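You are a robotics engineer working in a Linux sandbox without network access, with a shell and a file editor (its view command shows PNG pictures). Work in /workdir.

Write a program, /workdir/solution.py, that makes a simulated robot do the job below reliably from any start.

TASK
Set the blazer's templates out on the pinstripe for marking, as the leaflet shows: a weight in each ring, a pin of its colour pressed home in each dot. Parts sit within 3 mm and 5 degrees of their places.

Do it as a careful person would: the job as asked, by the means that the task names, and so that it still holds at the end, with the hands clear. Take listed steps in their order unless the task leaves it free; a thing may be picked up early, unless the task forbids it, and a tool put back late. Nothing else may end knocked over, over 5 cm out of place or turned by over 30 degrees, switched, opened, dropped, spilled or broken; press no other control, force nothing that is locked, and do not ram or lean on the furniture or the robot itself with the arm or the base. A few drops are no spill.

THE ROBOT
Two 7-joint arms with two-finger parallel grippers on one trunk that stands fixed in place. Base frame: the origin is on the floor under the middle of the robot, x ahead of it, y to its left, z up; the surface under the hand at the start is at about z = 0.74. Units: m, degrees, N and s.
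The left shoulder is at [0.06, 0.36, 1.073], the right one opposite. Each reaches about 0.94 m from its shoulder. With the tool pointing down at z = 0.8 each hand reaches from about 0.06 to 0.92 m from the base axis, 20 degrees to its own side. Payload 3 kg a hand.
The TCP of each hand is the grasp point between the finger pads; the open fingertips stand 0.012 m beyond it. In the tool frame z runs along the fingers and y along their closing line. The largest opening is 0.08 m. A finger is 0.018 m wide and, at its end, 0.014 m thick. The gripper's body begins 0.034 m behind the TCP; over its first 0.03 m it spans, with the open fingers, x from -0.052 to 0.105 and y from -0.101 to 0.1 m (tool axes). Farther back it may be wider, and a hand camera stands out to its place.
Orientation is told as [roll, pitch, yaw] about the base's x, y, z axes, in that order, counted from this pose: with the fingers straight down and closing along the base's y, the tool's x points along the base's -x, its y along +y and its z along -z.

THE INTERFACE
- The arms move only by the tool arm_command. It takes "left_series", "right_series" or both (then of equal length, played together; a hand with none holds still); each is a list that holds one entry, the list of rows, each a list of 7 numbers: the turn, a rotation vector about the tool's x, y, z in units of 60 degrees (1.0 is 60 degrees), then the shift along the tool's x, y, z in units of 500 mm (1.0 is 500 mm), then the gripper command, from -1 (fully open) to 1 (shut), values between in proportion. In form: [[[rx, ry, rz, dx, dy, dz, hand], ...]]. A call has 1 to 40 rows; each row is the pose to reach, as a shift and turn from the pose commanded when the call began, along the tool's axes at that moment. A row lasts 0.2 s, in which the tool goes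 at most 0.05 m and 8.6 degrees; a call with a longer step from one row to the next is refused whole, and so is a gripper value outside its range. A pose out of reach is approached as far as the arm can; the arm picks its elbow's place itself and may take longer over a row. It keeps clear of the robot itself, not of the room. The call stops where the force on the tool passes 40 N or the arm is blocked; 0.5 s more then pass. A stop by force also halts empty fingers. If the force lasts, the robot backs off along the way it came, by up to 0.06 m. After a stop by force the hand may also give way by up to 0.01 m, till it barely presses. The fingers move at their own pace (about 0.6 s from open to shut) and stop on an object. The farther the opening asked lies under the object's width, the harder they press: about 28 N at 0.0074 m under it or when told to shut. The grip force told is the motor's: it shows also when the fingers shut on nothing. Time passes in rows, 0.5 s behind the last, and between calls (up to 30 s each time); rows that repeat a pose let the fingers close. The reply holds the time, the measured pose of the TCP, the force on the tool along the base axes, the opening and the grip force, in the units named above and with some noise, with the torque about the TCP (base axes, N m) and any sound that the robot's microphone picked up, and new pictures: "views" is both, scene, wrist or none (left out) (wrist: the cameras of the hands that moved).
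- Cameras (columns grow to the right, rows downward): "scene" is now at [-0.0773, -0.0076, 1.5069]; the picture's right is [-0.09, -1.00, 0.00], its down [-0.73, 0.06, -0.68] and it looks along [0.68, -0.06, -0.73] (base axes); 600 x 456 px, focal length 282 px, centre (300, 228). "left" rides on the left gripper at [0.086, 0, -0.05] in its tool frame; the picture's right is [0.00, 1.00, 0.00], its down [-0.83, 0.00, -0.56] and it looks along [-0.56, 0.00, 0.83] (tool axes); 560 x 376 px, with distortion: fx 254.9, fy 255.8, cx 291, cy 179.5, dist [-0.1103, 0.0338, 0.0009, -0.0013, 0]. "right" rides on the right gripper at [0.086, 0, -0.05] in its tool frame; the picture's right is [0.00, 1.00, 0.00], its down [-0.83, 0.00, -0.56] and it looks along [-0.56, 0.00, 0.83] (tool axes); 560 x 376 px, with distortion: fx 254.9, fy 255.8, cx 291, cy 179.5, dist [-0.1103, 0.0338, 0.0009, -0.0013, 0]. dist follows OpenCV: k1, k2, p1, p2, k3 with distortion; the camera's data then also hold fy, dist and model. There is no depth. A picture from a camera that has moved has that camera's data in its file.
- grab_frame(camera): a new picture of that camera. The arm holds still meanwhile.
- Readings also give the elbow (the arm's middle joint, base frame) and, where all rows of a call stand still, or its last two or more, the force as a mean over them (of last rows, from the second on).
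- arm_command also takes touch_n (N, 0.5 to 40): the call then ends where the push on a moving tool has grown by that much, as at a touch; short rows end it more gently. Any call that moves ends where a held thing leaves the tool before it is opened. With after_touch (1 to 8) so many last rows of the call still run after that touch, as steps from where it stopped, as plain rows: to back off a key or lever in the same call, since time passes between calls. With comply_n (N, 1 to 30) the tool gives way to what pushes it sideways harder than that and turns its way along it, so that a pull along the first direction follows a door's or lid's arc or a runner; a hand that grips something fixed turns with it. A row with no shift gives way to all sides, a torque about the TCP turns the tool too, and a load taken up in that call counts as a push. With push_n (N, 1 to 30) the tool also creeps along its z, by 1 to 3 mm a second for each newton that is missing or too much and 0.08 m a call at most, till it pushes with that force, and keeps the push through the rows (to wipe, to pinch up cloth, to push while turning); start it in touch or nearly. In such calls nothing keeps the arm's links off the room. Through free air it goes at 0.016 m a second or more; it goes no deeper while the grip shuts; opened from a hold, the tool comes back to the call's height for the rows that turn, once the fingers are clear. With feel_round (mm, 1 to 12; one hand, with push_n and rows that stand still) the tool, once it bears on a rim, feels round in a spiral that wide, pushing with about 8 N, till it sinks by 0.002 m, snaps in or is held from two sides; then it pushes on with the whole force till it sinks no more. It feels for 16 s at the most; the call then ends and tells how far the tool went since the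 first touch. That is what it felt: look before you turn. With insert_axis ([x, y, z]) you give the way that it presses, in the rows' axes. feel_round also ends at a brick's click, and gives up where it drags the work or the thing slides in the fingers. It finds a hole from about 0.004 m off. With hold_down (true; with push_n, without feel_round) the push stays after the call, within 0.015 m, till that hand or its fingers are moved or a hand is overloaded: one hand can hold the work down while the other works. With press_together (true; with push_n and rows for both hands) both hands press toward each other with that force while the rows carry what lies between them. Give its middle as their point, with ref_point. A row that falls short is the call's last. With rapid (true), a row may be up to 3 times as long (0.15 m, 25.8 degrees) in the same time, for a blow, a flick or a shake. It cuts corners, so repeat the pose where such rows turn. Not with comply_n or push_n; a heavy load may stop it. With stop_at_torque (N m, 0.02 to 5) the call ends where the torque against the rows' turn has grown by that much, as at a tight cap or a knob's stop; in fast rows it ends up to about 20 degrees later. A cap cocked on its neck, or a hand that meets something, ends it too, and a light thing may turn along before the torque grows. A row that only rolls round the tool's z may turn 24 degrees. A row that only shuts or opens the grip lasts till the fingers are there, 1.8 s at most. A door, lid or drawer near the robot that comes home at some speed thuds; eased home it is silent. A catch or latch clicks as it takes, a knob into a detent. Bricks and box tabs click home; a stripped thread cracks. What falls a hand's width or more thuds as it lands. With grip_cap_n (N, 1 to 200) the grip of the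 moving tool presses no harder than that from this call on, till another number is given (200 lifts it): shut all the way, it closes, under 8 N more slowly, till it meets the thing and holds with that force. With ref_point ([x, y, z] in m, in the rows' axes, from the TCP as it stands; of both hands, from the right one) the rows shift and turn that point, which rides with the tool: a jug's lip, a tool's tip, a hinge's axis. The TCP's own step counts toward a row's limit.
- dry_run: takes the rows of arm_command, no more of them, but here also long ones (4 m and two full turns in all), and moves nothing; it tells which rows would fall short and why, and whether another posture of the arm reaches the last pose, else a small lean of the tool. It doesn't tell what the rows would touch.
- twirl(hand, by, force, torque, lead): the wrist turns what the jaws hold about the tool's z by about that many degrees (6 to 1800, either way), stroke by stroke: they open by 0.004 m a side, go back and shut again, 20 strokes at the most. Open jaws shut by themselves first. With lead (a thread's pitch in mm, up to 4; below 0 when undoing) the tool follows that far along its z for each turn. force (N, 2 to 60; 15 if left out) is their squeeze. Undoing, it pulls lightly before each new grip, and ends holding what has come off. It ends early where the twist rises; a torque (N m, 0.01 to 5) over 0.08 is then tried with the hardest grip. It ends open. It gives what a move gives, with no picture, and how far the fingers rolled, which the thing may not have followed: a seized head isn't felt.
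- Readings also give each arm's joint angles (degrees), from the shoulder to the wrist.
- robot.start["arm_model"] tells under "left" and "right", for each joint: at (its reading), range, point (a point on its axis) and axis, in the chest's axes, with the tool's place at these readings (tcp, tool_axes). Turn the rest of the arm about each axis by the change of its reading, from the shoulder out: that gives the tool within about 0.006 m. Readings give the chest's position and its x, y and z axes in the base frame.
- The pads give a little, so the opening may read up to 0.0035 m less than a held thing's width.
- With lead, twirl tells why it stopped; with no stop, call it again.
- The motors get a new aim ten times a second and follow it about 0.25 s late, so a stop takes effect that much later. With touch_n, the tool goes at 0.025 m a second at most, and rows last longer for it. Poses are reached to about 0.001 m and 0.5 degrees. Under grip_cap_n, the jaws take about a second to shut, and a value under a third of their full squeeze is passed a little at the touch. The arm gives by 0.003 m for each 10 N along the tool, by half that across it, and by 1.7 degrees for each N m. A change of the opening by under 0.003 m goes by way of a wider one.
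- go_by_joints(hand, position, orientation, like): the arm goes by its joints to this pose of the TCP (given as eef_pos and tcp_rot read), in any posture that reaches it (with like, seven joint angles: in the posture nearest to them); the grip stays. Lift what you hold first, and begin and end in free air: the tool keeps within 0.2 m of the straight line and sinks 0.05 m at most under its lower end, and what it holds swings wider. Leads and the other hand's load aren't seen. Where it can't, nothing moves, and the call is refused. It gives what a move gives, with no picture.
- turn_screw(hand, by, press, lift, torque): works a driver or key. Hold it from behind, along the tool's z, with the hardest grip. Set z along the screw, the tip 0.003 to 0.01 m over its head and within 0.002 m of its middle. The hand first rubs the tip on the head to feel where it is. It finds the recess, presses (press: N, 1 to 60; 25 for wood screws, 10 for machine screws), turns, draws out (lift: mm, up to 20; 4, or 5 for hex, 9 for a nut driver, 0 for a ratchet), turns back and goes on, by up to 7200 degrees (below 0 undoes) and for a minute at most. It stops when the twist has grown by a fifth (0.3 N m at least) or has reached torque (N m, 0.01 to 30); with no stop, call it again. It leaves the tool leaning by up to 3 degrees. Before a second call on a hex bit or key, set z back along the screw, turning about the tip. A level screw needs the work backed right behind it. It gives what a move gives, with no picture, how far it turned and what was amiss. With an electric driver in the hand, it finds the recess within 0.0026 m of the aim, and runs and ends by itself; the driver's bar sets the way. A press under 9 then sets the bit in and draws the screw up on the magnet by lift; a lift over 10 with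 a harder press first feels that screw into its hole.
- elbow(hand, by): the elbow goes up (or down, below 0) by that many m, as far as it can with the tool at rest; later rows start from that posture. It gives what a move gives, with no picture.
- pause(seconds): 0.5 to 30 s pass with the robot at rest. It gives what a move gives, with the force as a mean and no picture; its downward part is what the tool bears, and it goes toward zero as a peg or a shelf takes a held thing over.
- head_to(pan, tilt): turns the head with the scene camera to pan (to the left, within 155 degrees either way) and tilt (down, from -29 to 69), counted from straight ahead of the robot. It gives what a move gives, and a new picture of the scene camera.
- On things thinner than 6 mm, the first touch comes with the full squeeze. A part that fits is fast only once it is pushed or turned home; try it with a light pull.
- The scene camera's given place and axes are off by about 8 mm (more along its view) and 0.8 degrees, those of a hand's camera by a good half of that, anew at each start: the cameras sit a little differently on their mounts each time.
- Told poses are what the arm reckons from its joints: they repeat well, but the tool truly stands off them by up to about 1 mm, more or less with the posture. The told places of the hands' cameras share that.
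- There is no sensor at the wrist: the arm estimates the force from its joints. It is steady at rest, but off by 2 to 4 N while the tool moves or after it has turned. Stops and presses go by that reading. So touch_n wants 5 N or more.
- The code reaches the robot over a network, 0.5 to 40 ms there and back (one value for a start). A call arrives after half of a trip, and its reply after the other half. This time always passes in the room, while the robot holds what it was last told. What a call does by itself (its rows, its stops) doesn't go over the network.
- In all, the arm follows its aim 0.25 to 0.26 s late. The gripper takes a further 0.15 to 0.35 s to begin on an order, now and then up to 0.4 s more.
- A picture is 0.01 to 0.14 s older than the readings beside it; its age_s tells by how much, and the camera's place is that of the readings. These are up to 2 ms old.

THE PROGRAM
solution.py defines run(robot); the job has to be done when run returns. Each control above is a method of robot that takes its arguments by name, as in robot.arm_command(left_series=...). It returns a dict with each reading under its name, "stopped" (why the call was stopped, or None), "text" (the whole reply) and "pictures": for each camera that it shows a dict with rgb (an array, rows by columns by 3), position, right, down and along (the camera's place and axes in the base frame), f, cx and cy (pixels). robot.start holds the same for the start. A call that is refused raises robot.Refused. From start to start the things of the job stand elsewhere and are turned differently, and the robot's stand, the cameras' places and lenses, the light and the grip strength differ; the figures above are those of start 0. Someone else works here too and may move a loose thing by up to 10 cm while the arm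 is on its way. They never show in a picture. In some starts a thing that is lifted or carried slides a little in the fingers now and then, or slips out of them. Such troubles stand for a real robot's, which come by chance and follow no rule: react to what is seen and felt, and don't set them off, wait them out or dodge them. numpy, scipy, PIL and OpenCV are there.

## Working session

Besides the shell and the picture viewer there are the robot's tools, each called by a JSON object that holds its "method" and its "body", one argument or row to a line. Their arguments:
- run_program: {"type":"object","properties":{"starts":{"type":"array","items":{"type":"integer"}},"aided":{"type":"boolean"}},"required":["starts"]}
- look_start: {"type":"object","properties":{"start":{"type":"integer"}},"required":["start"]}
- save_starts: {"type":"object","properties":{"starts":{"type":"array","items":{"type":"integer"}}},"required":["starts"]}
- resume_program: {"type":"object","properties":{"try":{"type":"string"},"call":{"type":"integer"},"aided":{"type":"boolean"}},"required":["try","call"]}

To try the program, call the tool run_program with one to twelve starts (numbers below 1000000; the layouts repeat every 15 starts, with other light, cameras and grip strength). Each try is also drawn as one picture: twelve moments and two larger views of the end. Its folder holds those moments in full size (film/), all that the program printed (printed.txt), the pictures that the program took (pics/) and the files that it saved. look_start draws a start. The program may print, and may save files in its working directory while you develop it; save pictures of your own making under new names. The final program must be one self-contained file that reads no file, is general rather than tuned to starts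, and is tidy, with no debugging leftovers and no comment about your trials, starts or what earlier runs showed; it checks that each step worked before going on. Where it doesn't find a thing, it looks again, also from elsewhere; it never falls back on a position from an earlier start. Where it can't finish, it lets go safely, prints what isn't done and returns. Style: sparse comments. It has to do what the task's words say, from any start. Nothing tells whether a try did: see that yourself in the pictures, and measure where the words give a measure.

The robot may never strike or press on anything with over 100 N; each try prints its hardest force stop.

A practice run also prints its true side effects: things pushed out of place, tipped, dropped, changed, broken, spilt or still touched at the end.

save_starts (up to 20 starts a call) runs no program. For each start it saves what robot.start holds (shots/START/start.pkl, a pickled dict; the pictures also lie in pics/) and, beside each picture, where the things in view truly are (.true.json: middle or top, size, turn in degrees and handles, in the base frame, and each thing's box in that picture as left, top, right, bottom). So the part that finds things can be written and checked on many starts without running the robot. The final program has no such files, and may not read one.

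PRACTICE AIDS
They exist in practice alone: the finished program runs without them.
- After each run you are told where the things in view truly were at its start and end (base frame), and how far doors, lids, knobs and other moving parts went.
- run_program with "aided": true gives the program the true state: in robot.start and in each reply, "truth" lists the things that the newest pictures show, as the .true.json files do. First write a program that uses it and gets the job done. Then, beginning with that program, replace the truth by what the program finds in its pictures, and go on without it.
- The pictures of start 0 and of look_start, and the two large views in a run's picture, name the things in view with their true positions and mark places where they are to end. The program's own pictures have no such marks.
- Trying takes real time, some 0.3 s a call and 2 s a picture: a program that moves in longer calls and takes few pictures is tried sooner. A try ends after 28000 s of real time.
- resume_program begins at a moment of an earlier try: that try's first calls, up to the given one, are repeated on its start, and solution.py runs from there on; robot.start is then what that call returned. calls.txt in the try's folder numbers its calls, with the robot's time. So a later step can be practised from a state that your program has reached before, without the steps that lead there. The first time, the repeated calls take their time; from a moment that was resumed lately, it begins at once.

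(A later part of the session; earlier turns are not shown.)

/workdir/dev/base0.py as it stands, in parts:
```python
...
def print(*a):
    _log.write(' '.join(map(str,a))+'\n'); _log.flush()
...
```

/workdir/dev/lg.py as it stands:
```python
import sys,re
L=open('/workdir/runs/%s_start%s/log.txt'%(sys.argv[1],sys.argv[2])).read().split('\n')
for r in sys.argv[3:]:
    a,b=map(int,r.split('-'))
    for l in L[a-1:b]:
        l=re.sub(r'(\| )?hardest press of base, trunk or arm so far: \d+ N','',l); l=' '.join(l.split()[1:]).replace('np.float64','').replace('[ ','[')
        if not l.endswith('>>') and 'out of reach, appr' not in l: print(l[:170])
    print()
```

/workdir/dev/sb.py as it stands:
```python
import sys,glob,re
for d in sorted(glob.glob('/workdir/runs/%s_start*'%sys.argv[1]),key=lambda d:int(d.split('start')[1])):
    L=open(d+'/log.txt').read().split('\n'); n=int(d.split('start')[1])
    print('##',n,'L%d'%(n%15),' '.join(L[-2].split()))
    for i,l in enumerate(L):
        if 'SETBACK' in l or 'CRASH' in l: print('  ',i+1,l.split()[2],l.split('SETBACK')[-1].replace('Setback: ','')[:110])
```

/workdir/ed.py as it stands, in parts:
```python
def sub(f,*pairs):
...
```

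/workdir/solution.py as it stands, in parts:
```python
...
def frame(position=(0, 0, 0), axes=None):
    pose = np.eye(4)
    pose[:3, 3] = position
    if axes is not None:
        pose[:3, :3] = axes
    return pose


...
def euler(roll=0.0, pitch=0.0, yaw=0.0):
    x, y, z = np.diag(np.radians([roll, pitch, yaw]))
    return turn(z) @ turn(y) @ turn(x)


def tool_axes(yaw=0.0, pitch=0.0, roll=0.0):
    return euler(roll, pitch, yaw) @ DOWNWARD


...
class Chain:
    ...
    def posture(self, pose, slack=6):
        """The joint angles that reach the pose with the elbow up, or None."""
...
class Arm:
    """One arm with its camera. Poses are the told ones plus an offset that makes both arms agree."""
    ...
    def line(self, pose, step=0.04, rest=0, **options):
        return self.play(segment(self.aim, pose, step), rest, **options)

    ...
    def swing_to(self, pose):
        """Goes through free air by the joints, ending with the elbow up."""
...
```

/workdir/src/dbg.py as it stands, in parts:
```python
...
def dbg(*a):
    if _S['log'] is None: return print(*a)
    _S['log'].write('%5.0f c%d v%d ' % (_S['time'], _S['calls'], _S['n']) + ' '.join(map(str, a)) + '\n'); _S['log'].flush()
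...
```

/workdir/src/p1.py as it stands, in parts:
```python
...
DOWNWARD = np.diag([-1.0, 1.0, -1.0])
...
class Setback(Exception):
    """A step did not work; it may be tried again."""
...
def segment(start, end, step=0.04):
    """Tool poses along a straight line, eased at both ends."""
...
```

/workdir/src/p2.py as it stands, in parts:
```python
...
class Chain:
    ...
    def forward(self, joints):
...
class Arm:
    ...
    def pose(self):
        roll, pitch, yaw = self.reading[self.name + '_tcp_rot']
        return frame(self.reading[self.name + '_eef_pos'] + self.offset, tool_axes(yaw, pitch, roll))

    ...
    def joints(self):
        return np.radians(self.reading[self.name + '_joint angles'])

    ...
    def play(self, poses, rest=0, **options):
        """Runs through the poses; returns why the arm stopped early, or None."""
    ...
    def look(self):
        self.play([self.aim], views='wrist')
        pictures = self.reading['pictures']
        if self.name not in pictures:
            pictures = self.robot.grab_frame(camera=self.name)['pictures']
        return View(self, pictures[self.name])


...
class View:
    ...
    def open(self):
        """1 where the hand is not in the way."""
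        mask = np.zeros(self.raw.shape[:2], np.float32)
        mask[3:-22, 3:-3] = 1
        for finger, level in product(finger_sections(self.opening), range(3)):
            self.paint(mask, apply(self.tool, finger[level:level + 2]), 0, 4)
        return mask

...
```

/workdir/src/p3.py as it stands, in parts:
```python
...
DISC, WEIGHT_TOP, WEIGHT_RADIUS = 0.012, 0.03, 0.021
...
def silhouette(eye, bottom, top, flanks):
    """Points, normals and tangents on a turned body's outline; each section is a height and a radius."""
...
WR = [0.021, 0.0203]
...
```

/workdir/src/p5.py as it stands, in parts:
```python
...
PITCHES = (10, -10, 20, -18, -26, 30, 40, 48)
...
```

View /workdir/start0/pics/000_scene.png

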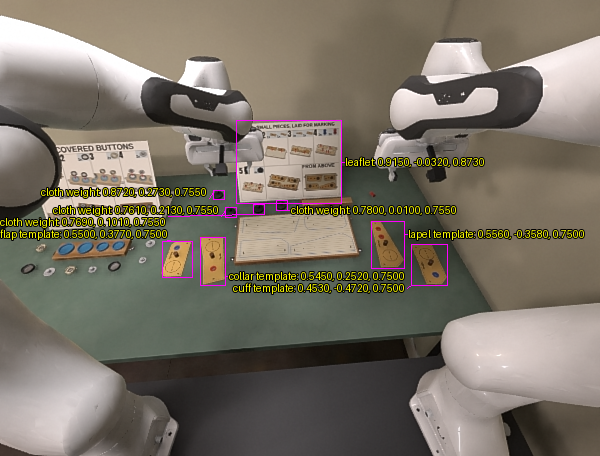

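```bash
cd /workdir && cat dev/t4.py; cat dev/t5.py; cat dev/load.py; cat dev/tw2.py; cat ed.py; ls runs | tr '\n' ' '; python dev/sb.py 013; python dev/sb.py 012
```

```text
from load import *
import time
for k in map(int,sys.argv[1:]) if sys.argv[1:] else sorted(FOLD):
    r,arms,V,T,b=prep(k); t0=time.time(); V=[v for v in V if v.n not in (1,12)]
    out=[]; S.dbg=lambda *a: out.append('%.2f'%a[1])
    sc=Scene(b); sc.find_furniture([v for v in V if v.camera[2,3]>1.0]); t1=time.time(); sc.find_things(V)
    print('==',k,'t %.0f %.0f'%(t1-t0,time.time()-t1),*out,((sc.low-b[:2,3])*1e3).round(),((sc.high-b[:2,3])*1e3).round(),*[(type(f).__name__[0]+str((apply(inverse(b),f.position)[:2]*1e3).round(1))+'%.1f'%heading(f.pose[:3,0])) for f in sc.fixtures[9:]],len(sc.things))
    o=[]
    for th in sc.things:
        if isinstance(th,Template): ol=th.pattern.outline; c=apply(th.pose,[*(ol.min(0)+ol.max(0))/2,0.0105]); y=heading(th.pose[:3,0])
        elif isinstance(th,Weight): c=th.position+0.015*UP; y=None
        else: c=apply(th.pose,0.005*UP); y=None if th.standing else heading(-th.pose[:3,2])-90
        t=min([t for t in T if th.name in t['name']],key=lambda t:length(t['centre']-c)); e=(c-t['centre'])*1e3
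        ey=0 if y is None else wrap(y-t['yaw']); sh=np.array(th.share)
        if length(e)>2.2 or abs(ey)>6 or (sh.max() if isinstance(th,Pin) else sh.min())<0.75 or (isinstance(th,Pin) and (th.standing or abs(th.needle[0]-th.needle[1])<0.12)):
            o.append('%s%s e%s y%.0f t%.0f/%d %s %s'%(th.name,c[:2].round(2),e.round(),ey,tilt(th.pose),t['tilt'],sh,np.array(getattr(th,'needle',[]))))
    print('   '+'; '.join(o))
from load import *
import time
def put(a,pose):
    a.reading=dict(a.reading); a.reading[a.name+'_joint angles']=np.degrees(a.chain.posture(pose)); a.aim=pose
def job_of(k):
    r,arms,V,T,b=prep(k); d=S.dbg; S.dbg=lambda *a:0
    f='/workdir/dev/sc%d.pkl'%k
    if os.path.exists(f): sc=pickle.load(open(f,'rb'))
    else:
        V=[v for v in V if v.n not in (1,12)]
        sc=Scene(b); sc.find_furniture([v for v in V if v.camera[2,3]>1.0]); sc.find_things(V)
        for t in sc.things: t.traces=None
        pickle.dump(sc,open(f,'wb'))
    S.dbg=d
    j=Job(r); j.arms=[arms['right'],arms['left']]; j.scene=sc; j.stages=leaflet_stages(sc); j.steps=sum(j.stages,[])
    for a in j.arms:
        a.home[:2, 3] = 0.41, np.clip(a.side * 0.5, sc.low[1] + 0.19, sc.high[1] - 0.12); put(a,a.home)
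    return j
if __name__=='__main__':
  for k in map(int,sys.argv[1:]) if sys.argv[1:] else sorted(FOLD):
    j=job_of(k); sc=j.scene; print('==',k,len(sc.things)); S.dbg=lambda *a:0
    for st in j.steps:
        p=min([t for t in j.loose() if t.name==st.name],key=lambda t:length(t.position-st.goal[:3,3])); p.sure=True
        for o in j.in_the_way(st,p): o.pose=lying(np.array([.4,0,sc.table+.006]),0)
        t=time.time()
        try:
            g=j.choose_grasp(p,st); t=time.time()-t
            sk=abs(90-np.degrees(np.arccos(g.pose[:3,1]@p.pose[:3,2])))
            if g.cost>10.5 or not (g.ready or isinstance(p,Pin)): print('  ',p.name,p.position[:2],g.arm.name,'cost %.1f room %.1f w %.0f skew %.0f lean %.0f'%(g.cost,g.room*1e3,g.width*1e3,sk,180-tilt(g.pose)),g.ready,g.felt,'%.0fs'%t)
        except Setback: print('  NONE',p.name,p.position,'%.0fs'%(time.time()-t))
        p.pose=st.goal; st.thing=p
import sys,pickle,glob,os; sys.path.insert(0,'/workdir')
import solution as S
from solution import *
class Rb: pass
def load(folder, final=True, only=None):
    r=Rb(); r.start=pickle.load(open(folder+'/start.pkl','rb')); r.Refused=KeyError
    arms={n:Arm(r,n) for n in ('left','right')}; views=[]; things={}
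    for f in sorted(glob.glob(folder+'/v*.pkl')):
        d=pickle.load(open(f,'rb')); a=arms[d['name']]; p=dict(d['pic']); p['rgb']=cv2.imdecode(p['rgb'],1)
        v=View(a,p); v.told=d['told']; v.opening=d['opening']; v.n=int(f[-7:-4]); v.truth=d['truth']; v.q=d['q']; views.append(v)
        a.mount,a.offset,a.gain=d['mount'],d['offset'],d['gain']
        for t in d['truth'] or []:
            if not any(u['name']==t['name'] and length(np.subtract(u['centre'],t['centre']))<0.005 for u in things.values()): things[len(things)]=t
    return r,arms,views,list(things.values())
FOLD={int(f.split('start')[1])%15:f for f in sorted(glob.glob('/workdir/runs/00[78]_start*'))}
def montage(ims,c,out='/workdir/m.png'):
    ims=list(ims)
    while len(ims)%c: ims.append(ims[0]*0)
    cv2.imwrite(out,np.vstack([np.hstack(ims[i:i+c]) for i in range(0,len(ims),c)])[...,::-1])
def prep(k):
    import re
    r,arms,V,T=load(FOLD[k]); B={}
    for l in open(FOLD[k]+'/log.txt'):
        if ' cal ' in l: B[l.split()[4]]=np.array(re.findall(r'\[([^\]]*)\]',l)[2].split(),float)/1e3
    c=(B['left']+B['right'])/2; board=frame(c,euler(yaw=-90))
    for n,a in arms.items():
        a.offset=c-B[n]; v=[v for v in V if v.arm is a][1]
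        P=v.project(apply(board,at_height(grid(np.linspace(-.18,.18,30),np.linspace(-.09,.04,12)),0))).reshape(-1,2).astype(int)
        m=np.median(v.raw[P[:,1],P[:,0]],0); a.gain=(m.mean()/m).astype(np.float32)
    return r,arms,V,T,board
from load import *
import re
C=[]
for d in ('012_start21','012_start24','012_start25','012_start26','013_start17'):
    ls=[l for l in open('/workdir/runs/%s/log.txt'%d) if 'sits weight' in l and ' 2 share' in l][:4]
    r,arms,V,T=load('/workdir/runs/'+d); V={v.n:v for v in V}
    for l in ls:
        n=int(l.split()[2][1:]); c=np.array(re.findall(r'@\[([^\]]*)\]',l)[0].split(),float)/1e3
        t=min((t for t in V[n].truth if 'weight' in t['name']),key=lambda t:length(t['centre']-c))
        C.append(([V[n-1],V[n]],np.array(t['centre'])-.0153*UP))
    del V
for wr in ((21,21),(21,20.3),(20.7,20),(20.5,19.7),(20.7,19.4),(20.3,19.4)):
    S.WR[:]=np.array(wr)/1e3; o=[]
    for vs,c in C:
        w=Weight(frame(c+[.001,-.001,0])); s=fit(w,vs,reaches=(7,4,2,2)); o.append([s,np.median(abs(w.res)),w.res.mean(),length((w.position-c)[:2])*1e3])
    o=np.array(o); print(wr,o.mean(0),o.min(0),o.max(0))
def sub(f,*pairs):
    f='/workdir/src/%s.py'%f; s=open(f).read()
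    for a,b in zip(pairs[::2],pairs[1::2]):
        if isinstance(a,tuple):
            i=s.index(a[0]); j=s.index(a[1],i) if a[1] else len(s); s=s[:i]+b+s[j:]
        else:
            assert s.count(a)==1,(s.count(a),a); s=s.replace(a,b)
    open(f,'w').write(s)
002_start1 003_start0 004_start3 004_start7 004_start8 005_start8 006_start0 006_start1 006_start3 006_start7 007_start17 007_start27 008_start16 008_start18 008_start19 008_start20 008_start21 008_start22 008_start23 008_start24 008_start25 008_start26 008_start28 008_start29 009_start8 010_start8 011_start8 012_start15 012_start16 012_start17 012_start18 012_start19 012_start21 012_start22 012_start24 012_start25 012_start26 012_start27 012_start29 013_start17 013_start19 014_start19 ## 17 L2 1312 c749 v169 cpu 70
   133 v107  the weight on the flap does not sit right.
   168 v138  the weight on the flap does not sit right.
   179 v159  the weight on the flap does not sit right.
## 19 L4 1700 c971 v239 cpu 111
   18 v22  the right arm was stopped: stopped in row 1 (right hand): the held thing left the tool; the commanded pose is
   70 v74  a move was refused: it found no way there; nothing moved.
   71 v74  While clearing up: the blue cannot be brought there.
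   72 v74  While clearing up: the blue cannot be brought there.
   81 v87  a move was refused: it found no way there; nothing moved.
   82 v87  While clearing up: the blue cannot be brought there.
   83 v87  While clearing up: the blue cannot be brought there.
   103 v106  the right arm was stopped: stopped (right hand): the held thing left the tool; the commanded pose is now the 
   112 v120  the right arm was stopped: stopped in row 3 (right hand): the held thing left the tool; the commanded pose is
   120 v134  a move was refused: it found no way there; nothing moved.
   121 v134  While clearing up: the blue cannot be brought there.
   122 v134  While clearing up: the blue cannot be brought there.
   131 v147  a move was refused: it found no way there; nothing moved.
   132 v147  While clearing up: the blue cannot be brought there.
   133 v147  While clearing up: the blue cannot be brought there.
   148 v164  a move was refused: it found no way there; nothing moved.
   149 v164  While clearing up: the red cannot be brought there.
   150 v164  While clearing up: the red cannot be brought there.
   159 v177  a move was refused: it found no way there; nothing moved.
   160 v177  While clearing up: the red cannot be brought there.
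   161 v177  While clearing up: the red cannot be brought there.
   170 v190  a move was refused: it found no way there; nothing moved.
   171 v190  While clearing up: the blue cannot be brought there.
   172 v190  While clearing up: the blue cannot be brought there.
   181 v203  a move was refused: it found no way there; nothing moved.
   182 v203  While clearing up: the blue cannot be brought there.
   183 v203  While clearing up: the blue cannot be brought there.
   192 v216  a move was refused: it found no way there; nothing moved.
   193 v216  While clearing up: the red cannot be brought there.
   194 v216  While clearing up: the red cannot be brought there.
   203 v229  a move was refused: it found no way there; nothing moved.
   204 v229  While clearing up: the red cannot be brought there.
   205 v229  While clearing up: the red cannot be brought there.
## 15 L0 1407 c600 v175 cpu 91
   20 v24  the right arm finds no clear way.
   78 v72  the right arm was stopped: stopped in row 19 (right hand): the arm was blocked; the commanded pose is now the
   83 v72  While clearing up: the right arm was stopped: stopped in row 4 (right hand): the arm was blocked (forearm on 
   130 v85  no hand can get at the red.
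   168 v97  no hand can get at the red.
   344 v129  no hand can get at the red.
   382 v141  no hand can get at the red.
   420 v153  no hand can get at the red.
   458 v165  no hand can get at the red.
## 16 L1 1690 c740 v207 cpu 92
   19 v25  the collar is no longer where it was.
   54 v62  no hand can get at the blue.
   77 v84  the right arm finds no clear way.
   80 v89  While clearing up: the right arm finds no clear way.
   83 v94  While clearing up: the right arm finds no clear way.
   93 v107  the elbows have no room for passing the pin.
   94 v107  While clearing up: the red cannot be brought there.
   95 v107  While clearing up: the red cannot be brought there.
   108 v120  the elbows have no room for passing the pin.
   109 v120  While clearing up: the red cannot be brought there.
   110 v120  While clearing up: the red cannot be brought there.
   117 v132  no hand can get at the blue.
   154 v162  the right arm finds no clear way.
   157 v167  While clearing up: the right arm finds no clear way.
   160 v172  While clearing up: the right arm finds no clear way.
   176 v189  the elbows have no room for passing the pin.
   177 v189  While clearing up: the blue cannot be brought there.
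   178 v189  While clearing up: the blue cannot be brought there.
## 17 L2 368 c152 v55 cpu 43
   13 v20  the right arm finds no clear way.
   29 v35  the right arm finds no clear way.
   35 v45  the right arm finds no clear way.
## 18 L3 1264 c559 v138 cpu 68
   108 v86  the right arm was stopped: stopped in row 18 (right hand): the arm was blocked (forearm on something outside)
   113 v86  While clearing up: the right arm was stopped: stopped in row 3 (right hand): the arm was blocked; the command
   118 v86  While clearing up: the right arm was stopped: stopped in row 4 (right hand): the arm was blocked (forearm on 
   261 v113  the left arm finds no clear way.
   267 v113  While clearing up: the left arm finds no clear way.
   273 v113  While clearing up: the left arm finds no clear way.
   292 v118  While clearing up: the right arm finds no clear way.
   296 v118  the right arm finds no clear way.
   313 v123  While clearing up: the right arm finds no clear way.
   330 v128  While clearing up: the right arm finds no clear way.
## 19 L4 1561 c662 v171 cpu 93
   27 v28  the collar slipped out.
   74 v68  the left arm finds no clear way.
   77 v68  While clearing up: the left arm finds no clear way.
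   80 v68  While clearing up: the left arm finds no clear way.
   93 v83  the left arm finds no clear way.
   96 v83  While clearing up: the left arm finds no clear way.
   99 v83  While clearing up: the left arm finds no clear way.
   128 v108  the left arm finds no clear way.
   175 v149  no hand can get at the red.
   180 v161  no hand can get at the red.
## 21 L6 1880 c835 v225 cpu 103
   95 v74  the left arm finds no clear way.
   98 v74  While clearing up: the left arm finds no clear way.
   101 v74  While clearing up: the left arm finds no clear way.
   116 v89  the left arm finds no clear way.
   119 v89  While clearing up: the left arm finds no clear way.
   122 v89  While clearing up: the left arm finds no clear way.
   130 v102  the red is no longer where it was.
   191 v152  the weight on the collar does not sit right.
   201 v170  the weight on the lapel does not sit right.
   223 v189  the left arm finds no clear way.
## 22 L7 1158 c513 v132 cpu 72
   40 v37  the cuff is no longer where it was.
   96 v82  the left arm finds no clear way.
   120 v106  the left arm finds no clear way.
   132 v122  the left arm finds no clear way.
   135 v122  While clearing up: the left arm finds no clear way.
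   138 v122  While clearing up: the left arm finds no clear way.
## 24 L9 1819 c815 v213 cpu 127
   72 v62  the right arm was stopped: stopped in row 19 (right hand): the arm was blocked (forearm on something outside)
   74 v62  While clearing up: the right arm was stopped: stopped in row 4 (right hand): the arm was blocked (forearm on 
   84 v62  While clearing up: the right arm was stopped: stopped in row 4 (right hand): the arm was blocked (forearm on 
   169 v81  the left arm finds no clear way.
   175 v81  While clearing up: the left arm finds no clear way.
   181 v81  While clearing up: the left arm finds no clear way.
   200 v86  While clearing up: the right arm finds no clear way.
   204 v86  the right arm finds no clear way.
   221 v91  While clearing up: the right arm finds no clear way.
   238 v96  While clearing up: the right arm finds no clear way.
   297 v111  the left arm finds no clear way.
   303 v111  While clearing up: the left arm finds no clear way.
   309 v111  While clearing up: the left arm finds no clear way.
   454 v137  the right arm finds no clear way.
   644 v174  the weight is no longer where it was.
   698 v187  the right arm finds no clear way.
## 25 L10 1647 c734 v179 cpu 89
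   13 v21  the flap cannot be brought there.
   67 v63  the elbows have no room for passing the pin.
   68 v63  While clearing up: the blue cannot be brought there.
   69 v63  While clearing up: the blue cannot be brought there.
   82 v76  the elbows have no room for passing the pin.
   83 v76  While clearing up: the blue cannot be brought there.
   84 v76  While clearing up: the blue cannot be brought there.
   155 v125  the elbows have no room for passing the pin.
   156 v125  While clearing up: the blue cannot be brought there.
   157 v125  While clearing up: the blue cannot be brought there.
## 26 L11 1420 c643 v173 cpu 71
   25 v29  the collar is no longer where it was.
   115 v93  the right arm finds no clear way.
   118 v98  While clearing up: the right arm finds no clear way.
   121 v103  While clearing up: the right arm finds no clear way.
   165 v143  the weight on the lapel does not sit right.
## 27 L12 1464 c637 v177 cpu 78
   53 v51  the elbows have no room for passing the pin.
   54 v51  While clearing up: the blue cannot be brought there.
   55 v51  While clearing up: the blue cannot be brought there.
   112 v93  the right arm finds no clear way.
   115 v98  While clearing up: the right arm finds no clear way.
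   118 v103  While clearing up: the right arm finds no clear way.
   133 v108  While clearing up: the right arm finds no clear way.
   137 v108  the right arm finds no clear way.
   154 v113  While clearing up: the right arm finds no clear way.
   171 v118  While clearing up: the right arm finds no clear way.
   255 v137  the left arm finds no clear way.
   261 v137  While clearing up: the left arm finds no clear way.
   267 v137  While clearing up: the left arm finds no clear way.
   286 v142  While clearing up: the right arm finds no clear way.
   290 v142  the right arm finds no clear way.
   307 v147  While clearing up: the right arm finds no clear way.
   324 v152  While clearing up: the right arm finds no clear way.
   340 v157  While clearing up: the right arm finds no clear way.
   344 v157  the right arm finds no clear way.
   361 v162  While clearing up: the right arm finds no clear way.
   378 v167  While clearing up: the right arm finds no clear way.
## 29 L14 458 c194 v65 cpu 32
   30 v31  the left arm finds no clear way.
   43 v45  the left arm finds no clear way.
   49 v55  the left arm finds no clear way.
```

```bash
cd /workdir && python dev/lg.py 013 19 60-72 98-104 106-113; grep -n . runs/013_start19/calls.txt | sed -n 255,275p | cut -c1-260; cat runs/014_start19/printed.txt | head -40; ls runs/014_start19
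```

```text
c251 v69 needle ((1.6447285577886557), (0.03668183764246395)) @[773 -48 747] t89 ERR [-0.5 -0.7 0.6] y-1 t90
c252 v69 grasp blue right cost 7.4 room 3.7 w 50 yaw 0 lean 0 False
c255 v70 hover share 0.95 [-0.16 0.1 0. ] @[772 -48 747] t89 ERR [-0.6 -0.6 0.7] y-0 t90
c259 v70 gripped 0.0376 [0. 1.5 1.1] [-0.15 -0.02 -0.39]
c270 v71 ===== blue pin in the flap
c276 v73 study 0.9 @[395 3 747] t90 ERR [0.1 0.7 0.5] y0 t90
c276 v73 needle ((1.5805564633148532), (0.1320235577170305)) @[395 3 747] t90 ERR [0.1 0.7 0.5] y0 t90
c277 v73 grasp blue left cost 1.2 room 26.0 w 24 yaw 0 lean 0 True
c280 v74 hover share 0.93 [-0.84 -0.27 0. ] @[394 2 747] t89 ERR [-0.8 0.5 0.8] y1 t90
c284 v74 gripped 0.0117 [-0.3 0.1 0.2] [-0.21 -0. -0.11]
c287 v74 SETBACK Setback: a move was refused: it found no way there; nothing moved.
c290 v74 SETBACK While clearing up: the blue cannot be brought there.
c293 v74 SETBACK While clearing up: the blue cannot be brought there.

c415 v105 needle ((1.8423295262700923), (0.007134018963283723)) @[728 -325 747] t90 ERR [-0. -0.4 0.8] y-0 t90
c416 v105 grasp red right cost 6.7 room 4.5 w 50 yaw -6 lean 0 False
c419 v106 hover share 1.00 [0.37 0.35 0. ] @[728 -325 747] t91 ERR [0.2 -0. 0.7] y1 t90
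c423 v106 gripped 0.0376 [0.6 0.6 0.1] [0.55 -0.57 0.01]
c426 v106 >> stopped (right hand): the held thing left the tool; the commanded pose is now the measured one
c426 v106 SETBACK Setback: the right arm was stopped: stopped (right hand): the held thing left the tool; the commanded pose is now the measured one.
c462 v117 scene 13 12 fla[662 -243] col[664 -50] lap[550 -234] cuf[557 -29] red[666 0] wei[758 -123] wei[770 32] wei[878 150] wei[825 284] red[884 -394] red[568 323] blu[

c470 v119 study 1.0 @[889 -395 746] t90 ERR [-0.2 -0.2 0.2] y1 t90
c470 v119 needle ((1.3057699111554295), (0.09769332945304662)) @[889 -395 746] t90 ERR [-0.2 -0.2 0.2] y1 t90
c471 v119 grasp red right cost 20.9 room 1.2 w 50 yaw -119 lean 48 False
c474 v120 hover share 1.00 [0.09 0.25 0. ] @[889 -395 746] t91 ERR [-0.1 -0. 0.1] y-0 t90
c478 v120 gripped 0.0367 [-1. 1.4 -1.2] [0.1 0.1 0.26]
c480 v120 >> stopped in row 3 (right hand): the held thing left the tool; the commanded pose is now the measured one
c480 v120 SETBACK Setback: the right arm was stopped: stopped in row 3 (right hand): the held thing left the tool; the commanded pose is now the measured one.
c520 v131 scene 13 12 fla[662 -243] col[664 -50] lap[550 -234] cuf[557 -29] red[666 0] wei[758 -123] wei[770 31] wei[878 150] wei[825 284] red[798 -376] red[568 323] blu[

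255:255 440.2 s arm_command
256:256 441.0 s arm_command
257:257 443.3 s arm_command
258:258 445.7 s arm_command
259:259 447.0 s arm_command
260:260 450.1 s arm_command
261:261 451.8 s arm_command
262:262 454.9 s go_by_joints
263:263 456.2 s arm_command
264:264 457.5 s arm_command
265:265 460.1 s arm_command
266:266 461.2 s arm_command
267:267 463.4 s arm_command
268:268 464.8 s arm_command
269:269 466.4 s go_by_joints
270:270 467.1 s arm_command
271:271 470.1 s go_by_joints
272:272 470.9 s arm_command
273:273 473.4 s go_by_joints
274:274 474.2 s arm_command
275:275 475.8 s go_by_joints
0.82 0 YYY YYY 
0.82 20 YYY YYY 
0.82 35 YYY YYY 
0.79 0 YYY YYY 
0.79 20 YYY YYY 
0.79 35 YYY YYY 
calls.txt
film
film.png
pics
printed.txt
solution.py
```

```bash
cd /workdir && sed -n 282,296p runs/013_start19/calls.txt; grep -E ' (28[4-9]|29[0-3]) ' runs/013_start19/joints.txt | awk '{print $1,$2,$3,$4,"|",$11,$12,$13,$14,$15,$16,$17,"|",$25,$26,$27}'; echo; python dev/lg.py 013 17 55-75;  grep -E '^J' runs/013_start17/joints.txt | awk '$27>820 && $27<830 {print $1,$2,$3,$4,"|",$11,$12,$13,$14,$15,$16,$17,"|",$25,$26,$27}' | head -20; tail -30 runs/014_start19/solution.py
```

```text
282 489.6 s arm_command
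283 492.1 s arm_command
284 493.9 s arm_command
285 497.0 s arm_command
286 498.2 s arm_command
287 499.6 s arm_command
288 500.4 s arm_command
289 501.2 s arm_command
290 501.9 s arm_command
291 502.9 s arm_command
292 503.6 s arm_command
293 504.4 s arm_command
294 508.3 s arm_command
295 509.7 s arm_command
296 510.8 s arm_command
R left 493.9 284 | 46.70 28.30 0.60 137.50 -0.60 14.00 47.90 | 389.13 2.62 753.68
R left 497.0 285 | 46.50 22.40 0.70 139.00 -0.50 18.40 47.80 | 389.13 2.62 789.68
R left 498.2 286 | 46.20 22.40 1.10 138.80 -0.30 18.80 47.20 | 389.13 2.62 789.68
R left 499.6 287 | 46.00 17.50 1.30 139.80 -0.20 22.80 47.20 | 389.13 2.62 820.02
R right 500.4 288 | -20.70 -24.50 -0.90 155.20 -0.60 49.30 -21.10 | 410.00 -500.00 1000.00
R right 501.2 289 | -20.70 -24.50 -0.90 155.20 -0.60 49.30 -21.10 | 410.00 -500.00 1000.00
R left 501.9 290 | 46.00 17.50 1.30 139.80 -0.20 22.70 47.20 | 389.13 2.62 820.02
R right 502.9 291 | -20.70 -24.50 -0.90 155.20 -0.60 49.30 -21.10 | 410.00 -500.00 1000.00
R right 503.6 292 | -20.70 -24.50 -0.90 155.20 -0.60 49.30 -21.10 | 410.00 -500.00 1000.00
R left 504.4 293 | 46.00 17.50 1.30 139.80 -0.20 22.70 47.20 | 389.13 2.62 820.02

c199 v52 hover share 0.90 [-0.19 -0.59 0. ] @[446 -1 746] t90 ERR [-0.2 -0.6 0.4] y1 t90
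c203 v52 gripped 0.0114 [-0.8 0.4 1.2] [0.22 -0.01 0.42]
c212 v54 offer share 0.90 [0.24 0. 7.78] [-1.35 -1.14 9.04] [0. -2.58 0.64] @[493 -11 824] t46 ERR [-0.9 -0.9 0.5] y9 t49
c215 v54 taken 0.0112 [-2.2 0.8 1.9]
c221 v55 in hand blue share 0.61 [1.05 0. 25.23] [0.49 0.12 24.53] turn [-0.02 -0.13 0. ] @[702 -205 787] t0 ERR [-0. 0.3 0.9] t3
c228 v55 >> heard: snap
c231 v55 push 12:2 9:2 7:2 6:5 5:6 1:6 0:8 0:15 0:19 [0.05 0.18] [-7.1 -4.3 19.8]
c238 v57 sits blue pin in the flap 2 share 1.00 [0.03 -0.16 -1.57] tilt 0.0 yaw -0.0 @[702 -205 764] t0 ERR [0.1 0.6 -0.7] t0
c238 v57 ===== blue pin in the cuff
c244 v59 study 1.0 @[898 -424 746] t90 ERR [-0.2 1.5 0.5] y-1 t90
c244 v59 needle ((1.0139942436127107), (0.06603690952829816)) @[898 -424 746] t90 ERR [-0.2 1.5 0.5] y-1 t90
c245 v59 grasp blue right cost 9.9 room 9.2 w 50 yaw 20 lean 18 False
c248 v60 hover share 0.97 [-0.61 -0.44 0. ] @[897 -425 746] t90 ERR [-0.8 1.1 0.4] y-1 t90
c252 v60 gripped 0.0376 [-0.1 -0.3 0.1] [-0.07 -0.37 0.04]
c264 v61 ===== blue pin in the cuff
c271 v63 study 0.9615384615384616 @[435 -1 747] t89 ERR [-1.3 0.1 0.9] y0 t90
c271 v63 needle ((1.6075533076770856), (0.04058361978195673)) @[435 -1 747] t89 ERR [-1.3 0.1 0.9] y0 t90
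c273 v63 grasp blue right cost 1.7 room 24.6 w 24 yaw -179 lean 0 True
c276 v64 hover share 0.82 [0.96 -0.67 0. ] @[436 -1 747] t90 ERR [-0.3 -0.4 0.8] y-1 t90
c280 v64 gripped 0.0115 [-0.1 -0.5 0.1] [-0.08 0.2 -0.49]
c288 v66 offer share 0.81 [0.12 0. 6.96] [-1.06 -0.55 8.66] [-0. -2.24 -0.2 ] @[495 10 823] t46 ERR [0.2 2.1 0.1] y-10 t49

J right 292.8 166 | -17.20 69.20 2.60 45.00 22.30 74.50 66.00 | 820.87 -502.40 823.73
J right 335.3 188 | 32.60 34.50 2.60 105.80 14.30 61.40 25.70 | 500.62 -4.26 823.88
J right 341.4 191 | 33.20 34.80 2.00 105.30 14.50 61.80 25.80 | 501.41 -4.34 823.98
J left 373.8 207 | 26.40 28.70 3.60 122.60 73.70 48.00 -113.70 | 494.78 0.00 824.88
J right 427.8 241 | -12.50 66.80 2.20 52.20 26.30 55.90 94.50 | 867.34 -462.12 824.07
J right 472.4 262 | 52.30 32.70 -0.40 109.10 -17.20 59.60 -26.40 | 433.57 50.37 823.88
J right 480.5 267 | 35.20 32.10 1.10 110.10 16.00 59.50 25.60 | 479.75 -5.47 824.11
J right 511.9 284 | 25.50 29.00 4.50 122.40 73.40 47.80 -113.90 | 494.78 0.00 824.88
J right 607.4 337 | 51.40 32.70 0.50 109.00 -17.80 59.90 -26.20 | 433.57 50.37 823.88
J left 614.5 341 | 34.80 31.40 2.00 110.70 15.70 59.20 26.20 | 475.78 3.01 825.36
J left 645.4 357 | 26.00 28.50 4.00 122.60 73.30 47.80 -113.60 | 494.78 0.00 824.88
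J right 708.4 396 | -4.00 22.10 2.90 130.50 17.30 30.50 -66.20 | 583.41 -358.57 822.22
J right 767.9 431 | -0.10 48.60 1.60 84.10 -0.70 41.20 1.40 | 799.17 -343.76 824.85
    @cached_property
    def table(self):
        red, green, blue = (blur(plane, 0.8) for plane in self.rgb)
        return (red < 0.915 * green) * (abs(blue / green - 1) < 0.12) * self.open

    @cached_property
    def black(self):
        red, green, blue = (blur(plane, 1.2) for plane in self.rgb)
        neutral = (abs(red / green - 1.04) < 0.115) & (abs(blue / green - 1.08) < 0.2)
        return neutral * (green < 0.55 * np.percentile(green, 97)) * self.open


def jlog(*a): pass
def run(robot):
    R,L=Arm(robot,'right'),Arm(robot,'left')
    for a in (R,L): a.swing_to(a.home)
    R.swing_to(frame([.41,-.5,1.0],tool_axes()))
    for z0 in (.82,.79):
      s=frame([.394,0,z0],tool_axes(0)); L.swing_to(s)
      for back in (0,20,35):
        o=''
        for z in (.825,.85):
            for x in (.42,.445,.495):
                try: L.swing_to(frame([x,0,z],euler(pitch=back)@tool_axes(-90,-45))); o+='Y'
                except Setback: o+='n'; continue
                try: L.swing_to(s)
                except Setback:
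                    o+='(noback)'; L.swing_to(shifted(s,.1*UP)); L.swing_to(s)
            o+=' '
        print(z0,back,o)
```

```bash
cd /workdir && cat src/p[12].py > solution.py && cat >> solution.py <<'EOF'
def jlog(*a): pass
def run(robot):
    L=Arm(robot,'left'); L.width=0; s=L.aim
    print(np.round(np.degrees([L.chain.low,L.chain.high])))
    def t(p):
        try: L.swing_to(p)
        except Setback as e: return 'n'
        try: L.swing_to(s)
        except Setback:
            L.line(s,0.02); return 'y'
        return 'Y'
    for back in (20,0,35):
        o=''
        for z in (.825,.85,.89):
            for x in (.39,.42,.445,.495):
                o+=t(frame([x,0,z],euler(pitch=back)@tool_axes(-90,-45)))
            o+=' '
        print(back,o,L.opening)
    print([t(frame([.445,0,.825],tool_axes(y,p))) for y,p in ((0,0),(-45,0),(-90,0),(-90,-20),(-45,-20))])
    print(np.degrees(L.chain.posture(frame([.445,0,.825],euler(pitch=20)@tool_axes(-90,-45)))).round())
EOF
```

```text
(no output)
```

{"method": "resume_program", "body": {
  "try": "013_start19",
  "call": 287,
  "aided": true
}}

```text
start 19: the program crashed; ended at 500 s after 0 calls; force stops 0; side effects: mk pin1 is still touched; picture: runs/015_start19/film.png
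truly, at the start (base frame, m): collar template middle [0.719, 0.177, 0.75], turned -5.0 degrees; cloth weight middle [0.878, 0.15, 0.755], turned 143.0 degrees; flap template middle [0.644, 0.305, 0.75], turned -172.0 degrees; cloth weight middle [0.825, 0.285, 0.755], turned 40.0 degrees; cuff template middle [0.56, -0.578, 0.75], turned -143.0 degrees; cloth weight middle [0.77, 0.032, 0.755], turned 78.0 degrees; lapel template middle [0.618, -0.423, 0.75], turned 179.0 degrees; cloth weight middle [0.758, -0.123, 0.755], turned 32.0 degrees; red marking pin middle [0.723, 0.022, 0.762], turned 56.0 degrees; blue marking pin middle [0.773, -0.047, 0.746], turned -5.0 degrees; blue marking pin middle [0.864, -0.448, 0.746], turned 176.0 degrees; red marking pin middle [0.728, -0.325, 0.746], turned 174.0 degrees; red marking pin middle [0.889, -0.395, 0.746], turned 78.0 degrees; large button back middle [0.625, 0.385, 0.747], turned 90.0 degrees; small button back middle [0.55, 0.39, 0.747], turned 164.0 degrees; leaflet middle [0.92, -0.124, 0.873], turned -89.0 degrees
truly, at the end (base frame, m): collar template middle [0.662, -0.051, 0.768], turned -90.0 degrees; cloth weight middle [0.878, 0.15, 0.755], turned 143.0 degrees; flap template middle [0.663, -0.251, 0.768], turned -90.0 degrees; cloth weight middle [0.825, 0.285, 0.755], turned 40.0 degrees; cuff template middle [0.558, -0.025, 0.768], turned -90.0 degrees; cloth weight middle [0.77, 0.032, 0.755], turned 78.0 degrees; lapel template middle [0.559, -0.224, 0.768], turned -90.0 degrees; cloth weight middle [0.758, -0.123, 0.755], turned 32.0 degrees; red marking pin middle [0.723, 0.022, 0.762], turned 56.0 degrees; blue marking pin middle [0.395, 0.002, 0.813], turned 89.0 degrees; blue marking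 pin middle [0.864, -0.448, 0.746], turned 176.0 degrees; red marking pin middle [0.728, -0.325, 0.746], turned 174.0 degrees; red marking pin middle [0.889, -0.395, 0.746], turned 78.0 degrees; small button back middle [0.55, 0.39, 0.747], turned 164.0 degrees
Traceback (most recent call last):
  File "solution.py", line 446, in run
    L=Arm(robot,'left'); L.width=0; s=L.aim
  File "solution.py", line 211, in __init__
    picture = robot.start['pictures'][name]
              ~~~~~~~~~~~~~~~~~~~~~~~^^^^^^
KeyError: 'left'
```

```bash
cd /workdir && sed -i "s/^    L=Arm(robot,'left'); L.width=0/    robot.start['pictures']=robot.grab_frame(camera='left')['pictures']; L=Arm(robot,'left'); L.width=0/" solution.py
```

```text
(no output)
```

{"method": "resume_program", "body": {
  "try": "013_start19",
  "call": 287,
  "aided": true
}}

```text
start 19: the program ran to its end; ended at 656 s after 62 calls; force stops 0; side effects: none; picture: runs/016_start19/film.png
truly, at the start (base frame, m): collar template middle [0.719, 0.177, 0.75], turned -5.0 degrees; cloth weight middle [0.878, 0.15, 0.755], turned 143.0 degrees; flap template middle [0.644, 0.305, 0.75], turned -172.0 degrees; cloth weight middle [0.825, 0.285, 0.755], turned 40.0 degrees; cuff template middle [0.56, -0.578, 0.75], turned -143.0 degrees; cloth weight middle [0.77, 0.032, 0.755], turned 78.0 degrees; lapel template middle [0.618, -0.423, 0.75], turned 179.0 degrees; cloth weight middle [0.758, -0.123, 0.755], turned 32.0 degrees; red marking pin middle [0.723, 0.022, 0.762], turned 56.0 degrees; blue marking pin middle [0.773, -0.047, 0.746], turned -5.0 degrees; blue marking pin middle [0.864, -0.448, 0.746], turned 176.0 degrees; red marking pin middle [0.728, -0.325, 0.746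], turned 174.0 degrees; red marking pin middle [0.889, -0.395, 0.746], turned 78.0 degrees; large button back middle [0.625, 0.385, 0.747], turned 90.0 degrees; small button back middle [0.55, 0.39, 0.747], turned 164.0 degrees; leaflet middle [0.92, -0.124, 0.873], turned -89.0 degrees
truly, at the end (base frame, m): collar template middle [0.662, -0.051, 0.768], turned -90.0 degrees; cloth weight middle [0.878, 0.15, 0.755], turned 143.0 degrees; flap template middle [0.663, -0.251, 0.768], turned -90.0 degrees; cuff template middle [0.558, -0.025, 0.768], turned -90.0 degrees; cloth weight middle [0.77, 0.032, 0.755], turned 78.0 degrees; lapel template middle [0.559, -0.224, 0.768], turned -90.0 degrees; cloth weight middle [0.758, -0.123, 0.755], turned 32.0 degrees; red marking pin middle [0.723, 0.022, 0.762], turned 56.0 degrees; blue marking pin middle [0.339, 0.409, 0.746], turned -92.0 degrees; blue marking pin middle [0.864, -0.448, 0.746], turned 176.0 degrees; red marking pin middle [0.889, -0.395, 0.746], turned 78.0 degrees; small button back middle [0.55, 0.39, 0.747], turned 164.0 degrees
[[-164.  -99. -164.    6. -164.  -33. -209.]
 [ 164.   99.  164.  174.  164.  179.  119.]]
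20 nnnY nnnY nYYY  0.0112
0 nnnn nnnn nnnn  0.0112
35 nnYY nYYY yYYY  0.0
['Y', 'Y', 'Y', 'Y', 'Y']
[  29.   24.    4.  130.   80.   46. -118.]
```

```bash
cd /workdir && cat > dev/tj.py <<'EOF'
import numpy as np,sys
np.set_printoptions(suppress=True,precision=2,linewidth=200)
d='/workdir/runs/'+sys.argv[1]
T={int(l.split()[0]):float(l.split()[1]) for l in open(d+'/calls.txt')}
last={}; o=[]
for l in open(d+'/joints.txt'):
    w=l.split(); q=np.array(w[10:17],float); p=np.array(w[24:27],float); c=int(w[3])
    if w[0]=='J' and w[1] in last: o.append([abs(q-last[w[1]][0]).max(),abs(q-last[w[1]][0]).argmax()+1,np.linalg.norm(p-last[w[1]][1]),T[c]-T[c-1]])
    last[w[1]]=q,p
o=np.array(o); o=o[o[:,0].argsort()]
for lo,hi in zip((0,10,20,30,40,50,60,80,100,140,180),(10,20,30,40,50,60,80,100,140,180,400)):
    s=o[(o[:,0]>=lo)&(o[:,0]<hi)]
    if len(s): print(lo,hi,len(s),s[s[:,3].argmin()],np.median(s[:,3]))
EOF
python dev/tj.py 013_start19; python dev/tj.py 013_start17 | head -4; sed -n 288,320p runs/016_start19/calls.txt | tr '\n' ';'
```

```text
0 10 3 [0.   1.   0.49 0.9 ] 1.0
10 20 3 [17.1   6.   94.75  1.2 ] 2.0
20 30 28 [ 25.5   7.  140.    1.4] 1.6000000000000227
30 40 54 [30.3   6.   42.34  1.4 ] 1.7000000000000455
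40 50 50 [40.8   6.   43.12  1.7 ] 2.1000000000000227
50 60 39 [ 55.1    7.   402.51   2.1 ] 2.6000000000000227
60 80 50 [62.8  7.  13.8  2.2] 2.799999999999983
80 100 18 [ 83.1    4.   389.02   3.1 ] 3.25
100 140 49 [101.3    7.    33.15   3.1 ] 3.6000000000000227
140 180 18 [140.1    7.   114.37   4.1 ] 4.2000000000000455
180 400 2 [181.    7.  196.1   5. ] 5.400000000000006
0 10 3 [ 7.2   5.   44.65  1.1 ] 1.1999999999999886
10 20 3 [18.    7.   45.73  1.3 ] 1.5
20 30 23 [22.2   6.   49.74  1.2 ] 1.5
30 40 28 [ 31.6    7.   139.08   1.5 ] 1.7000000000000313
288 499.7 s grab_frame;289 505.0 s go_by_joints;290 510.1 s go_by_joints;291 515.2 s go_by_joints;292 520.1 s go_by_joints;293 525.0 s go_by_joints;294 529.9 s go_by_joints;295 534.7 s go_by_joints;296 539.5 s go_by_joints;297 544.3 s go_by_joints;298 549.1 s go_by_joints;299 554.8 s go_by_joints;300 559.8 s go_by_joints;301 564.7 s go_by_joints;302 569.6 s go_by_joints;303 574.6 s go_by_joints;304 579.6 s go_by_joints;305 584.5 s go_by_joints;306 589.4 s go_by_joints;307 594.3 s go_by_joints;308 599.1 s go_by_joints;309 603.9 s go_by_joints;310 606.0 s go_by_joints;311 608.5 s arm_command;312 612.3 s go_by_joints;313 616.5 s go_by_joints;314 620.6 s go_by_joints;315 624.7 s go_by_joints;316 628.7 s go_by_joints;317 632.7 s go_by_joints;318 633.7 s go_by_joints;319 634.7 s go_by_joints;320 636.5 s go_by_joints;
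```

```bash
cd /workdir && cat > e.py <<'EOF'
from ed import sub
sub('p3', '''        edge = silhouette(eye, (0.0005, WR[0]), (DISC - 0.0005, WR[1]), [(z, WR[0]) for z in (0.004, 0.008)])
''', '''        bottom, *flanks, top = [(z, WEIGHT_RADIUS) for z in np.linspace(0.0005, DISC - 0.0005, 4)]
        edge = silhouette(eye, bottom, top, flanks)
''', 'WR = [0.021, 0.0203]\n', '')
sub('p2', ('    def swing_to(self', '    def look(self'), '''    def insist(self, trouble):
        if trouble:
            raise Setback(f'the {self.name} arm was stopped: {trouble}')

    def by_joints(self, pose, posture):
        """Tells whether the robot took the move."""
        try:
            self.reading = self.robot.go_by_joints(
                hand=self.name, position=(pose[:3, 3] - self.offset).tolist(), like=np.degrees(posture).tolist(),
                orientation=Rotation.from_matrix(pose[:3, :3] @ DOWNWARD).as_euler('xyz', degrees=True).tolist())
        except self.robot.Refused:
            dbg('   >> REFUSED', self.name, pose[:3, 3], np.degrees(self.joints).round(), np.degrees(posture).round())  #DBG
            return False
        self.aim = self.pose if self.reading['stopped'] else pose
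        jlog('J', self, pose, posture)  #DBG
        self.insist(self.reading['stopped'])
        return True

    def swing_to(self, pose):
        """Goes through free air by an even turn of the joints, with the elbow up. A load is carried slowly."""
        end = self.chain.posture(pose)
        if end is None:
            raise Setback(f'a pose is beyond the {self.name} arm')
        if self.held or not self.by_joints(pose, end):
            stops = np.linspace(self.joints, end, 2 + int(abs(end - self.joints).max()))
            for first, last in zip(stops, stops[1:]):
                self.insist(self.play(self.chain.path(first, last, 0.018 if isinstance(self.held, Pin) else 0.028)))
                if abs(self.joints - last).max() > 0.08:
                    self.by_joints(self.aim, last)

''',
'''    def may_reach(self''', '''    def path(self, start, end, step):
        """Tool poses, at most a row apart, while the joints turn evenly from one posture to another."""
        for rows in count(1):
            poses = [self.forward(joints)[0] for joints in np.linspace(start, end, rows + 1)]
            if all(len(segment(*pair, step)) == 1 for pair in zip(poses, poses[1:])):
                return [self.forward(start + (end - start) * 0.4 / rows)[0]] + poses[1:]

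    def may_reach(self''')
sub('p1','import islice, product','import count, islice, product')
sub('p5', '''        trouble = None if np.allclose(arm.aim, pose, atol=0.004) else arm.line(pose, 0.025)
        if trouble:
            raise Setback(f'the {arm.name} arm was stopped: {trouble}')
''', '''        if not np.allclose(arm.aim, pose, atol=0.004):
            arm.insist(arm.line(pose, 0.025))
''', "cost, ready, 10, part != 'needle'", "cost, ready, 6 if part == 'ends' else 10, part != 'needle'")
sub('p6', '''        axes = thing.pose[:3, :3]
        if isinstance(thing, Pin) and abs(hold[2, 2]) > 0.9:
            axes = tool_axes(pitch=50) @ hold[:3, :3]
''', '''        axes = np.eye(3)
        if isinstance(thing, Pin):
            levelling = min((0, *PITCHES), key=lambda pitch: abs(tool_axes(0, pitch)[2] @ hold[:3, 2]) + abs(pitch) / 300)
            axes = tool_axes(0, levelling) @ hold[:3, :3]
''')
EOF
python e.py; grep -n 'count' src/p*.py | cut -c1-140
```

```text
src/p1.py:5:from itertools import count, islice, product
src/p1.py:96:def circle(count):
src/p1.py:97:    angles = np.arange(count) * 2 * np.pi / count
src/p1.py:108:    count = max(1, int(np.ceil(max(length(shift) / step, np.degrees(length(spin)) / 8))))
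src/p1.py:109:    pace = np.r_[0.4, np.ones(count), 0.4] if count > 1 else np.ones(1)
src/p2.py:71:        for rows in count(1):
src/p3.py:81:def rim(radius, z, count, at=(0, 0)):
src/p3.py:83:    normals = at_height(circle(count), 0)
src/p4.py:6:    labels, count = ndimage.label(depth > 1.5)
src/p4.py:7:    for label, box in enumerate(ndimage.find_objects(labels, count), 1):
src/p4.py:87:    def best_views(self, views, point, count):
src/p4.py:94:        return [views[i] for value, i in ranked[:count] if value > max(0.5, 0.25 * ranked[0][0])]
src/p4.py:107:        top = ground[(np.bincount(labels.ravel()) > 1500)[labels] & (labels > 0)][:, :2]
src/p5.py:217:    def look_at(self, arm, thing, count):
src/p5.py:223:            if len(views) < count and all(direction @ other < 0.88 for other in used):
src/p6.py:450:        if not any(self.sits(step, thing, self.look_at(arm, thing, count)) for count in (2, 4)):
```

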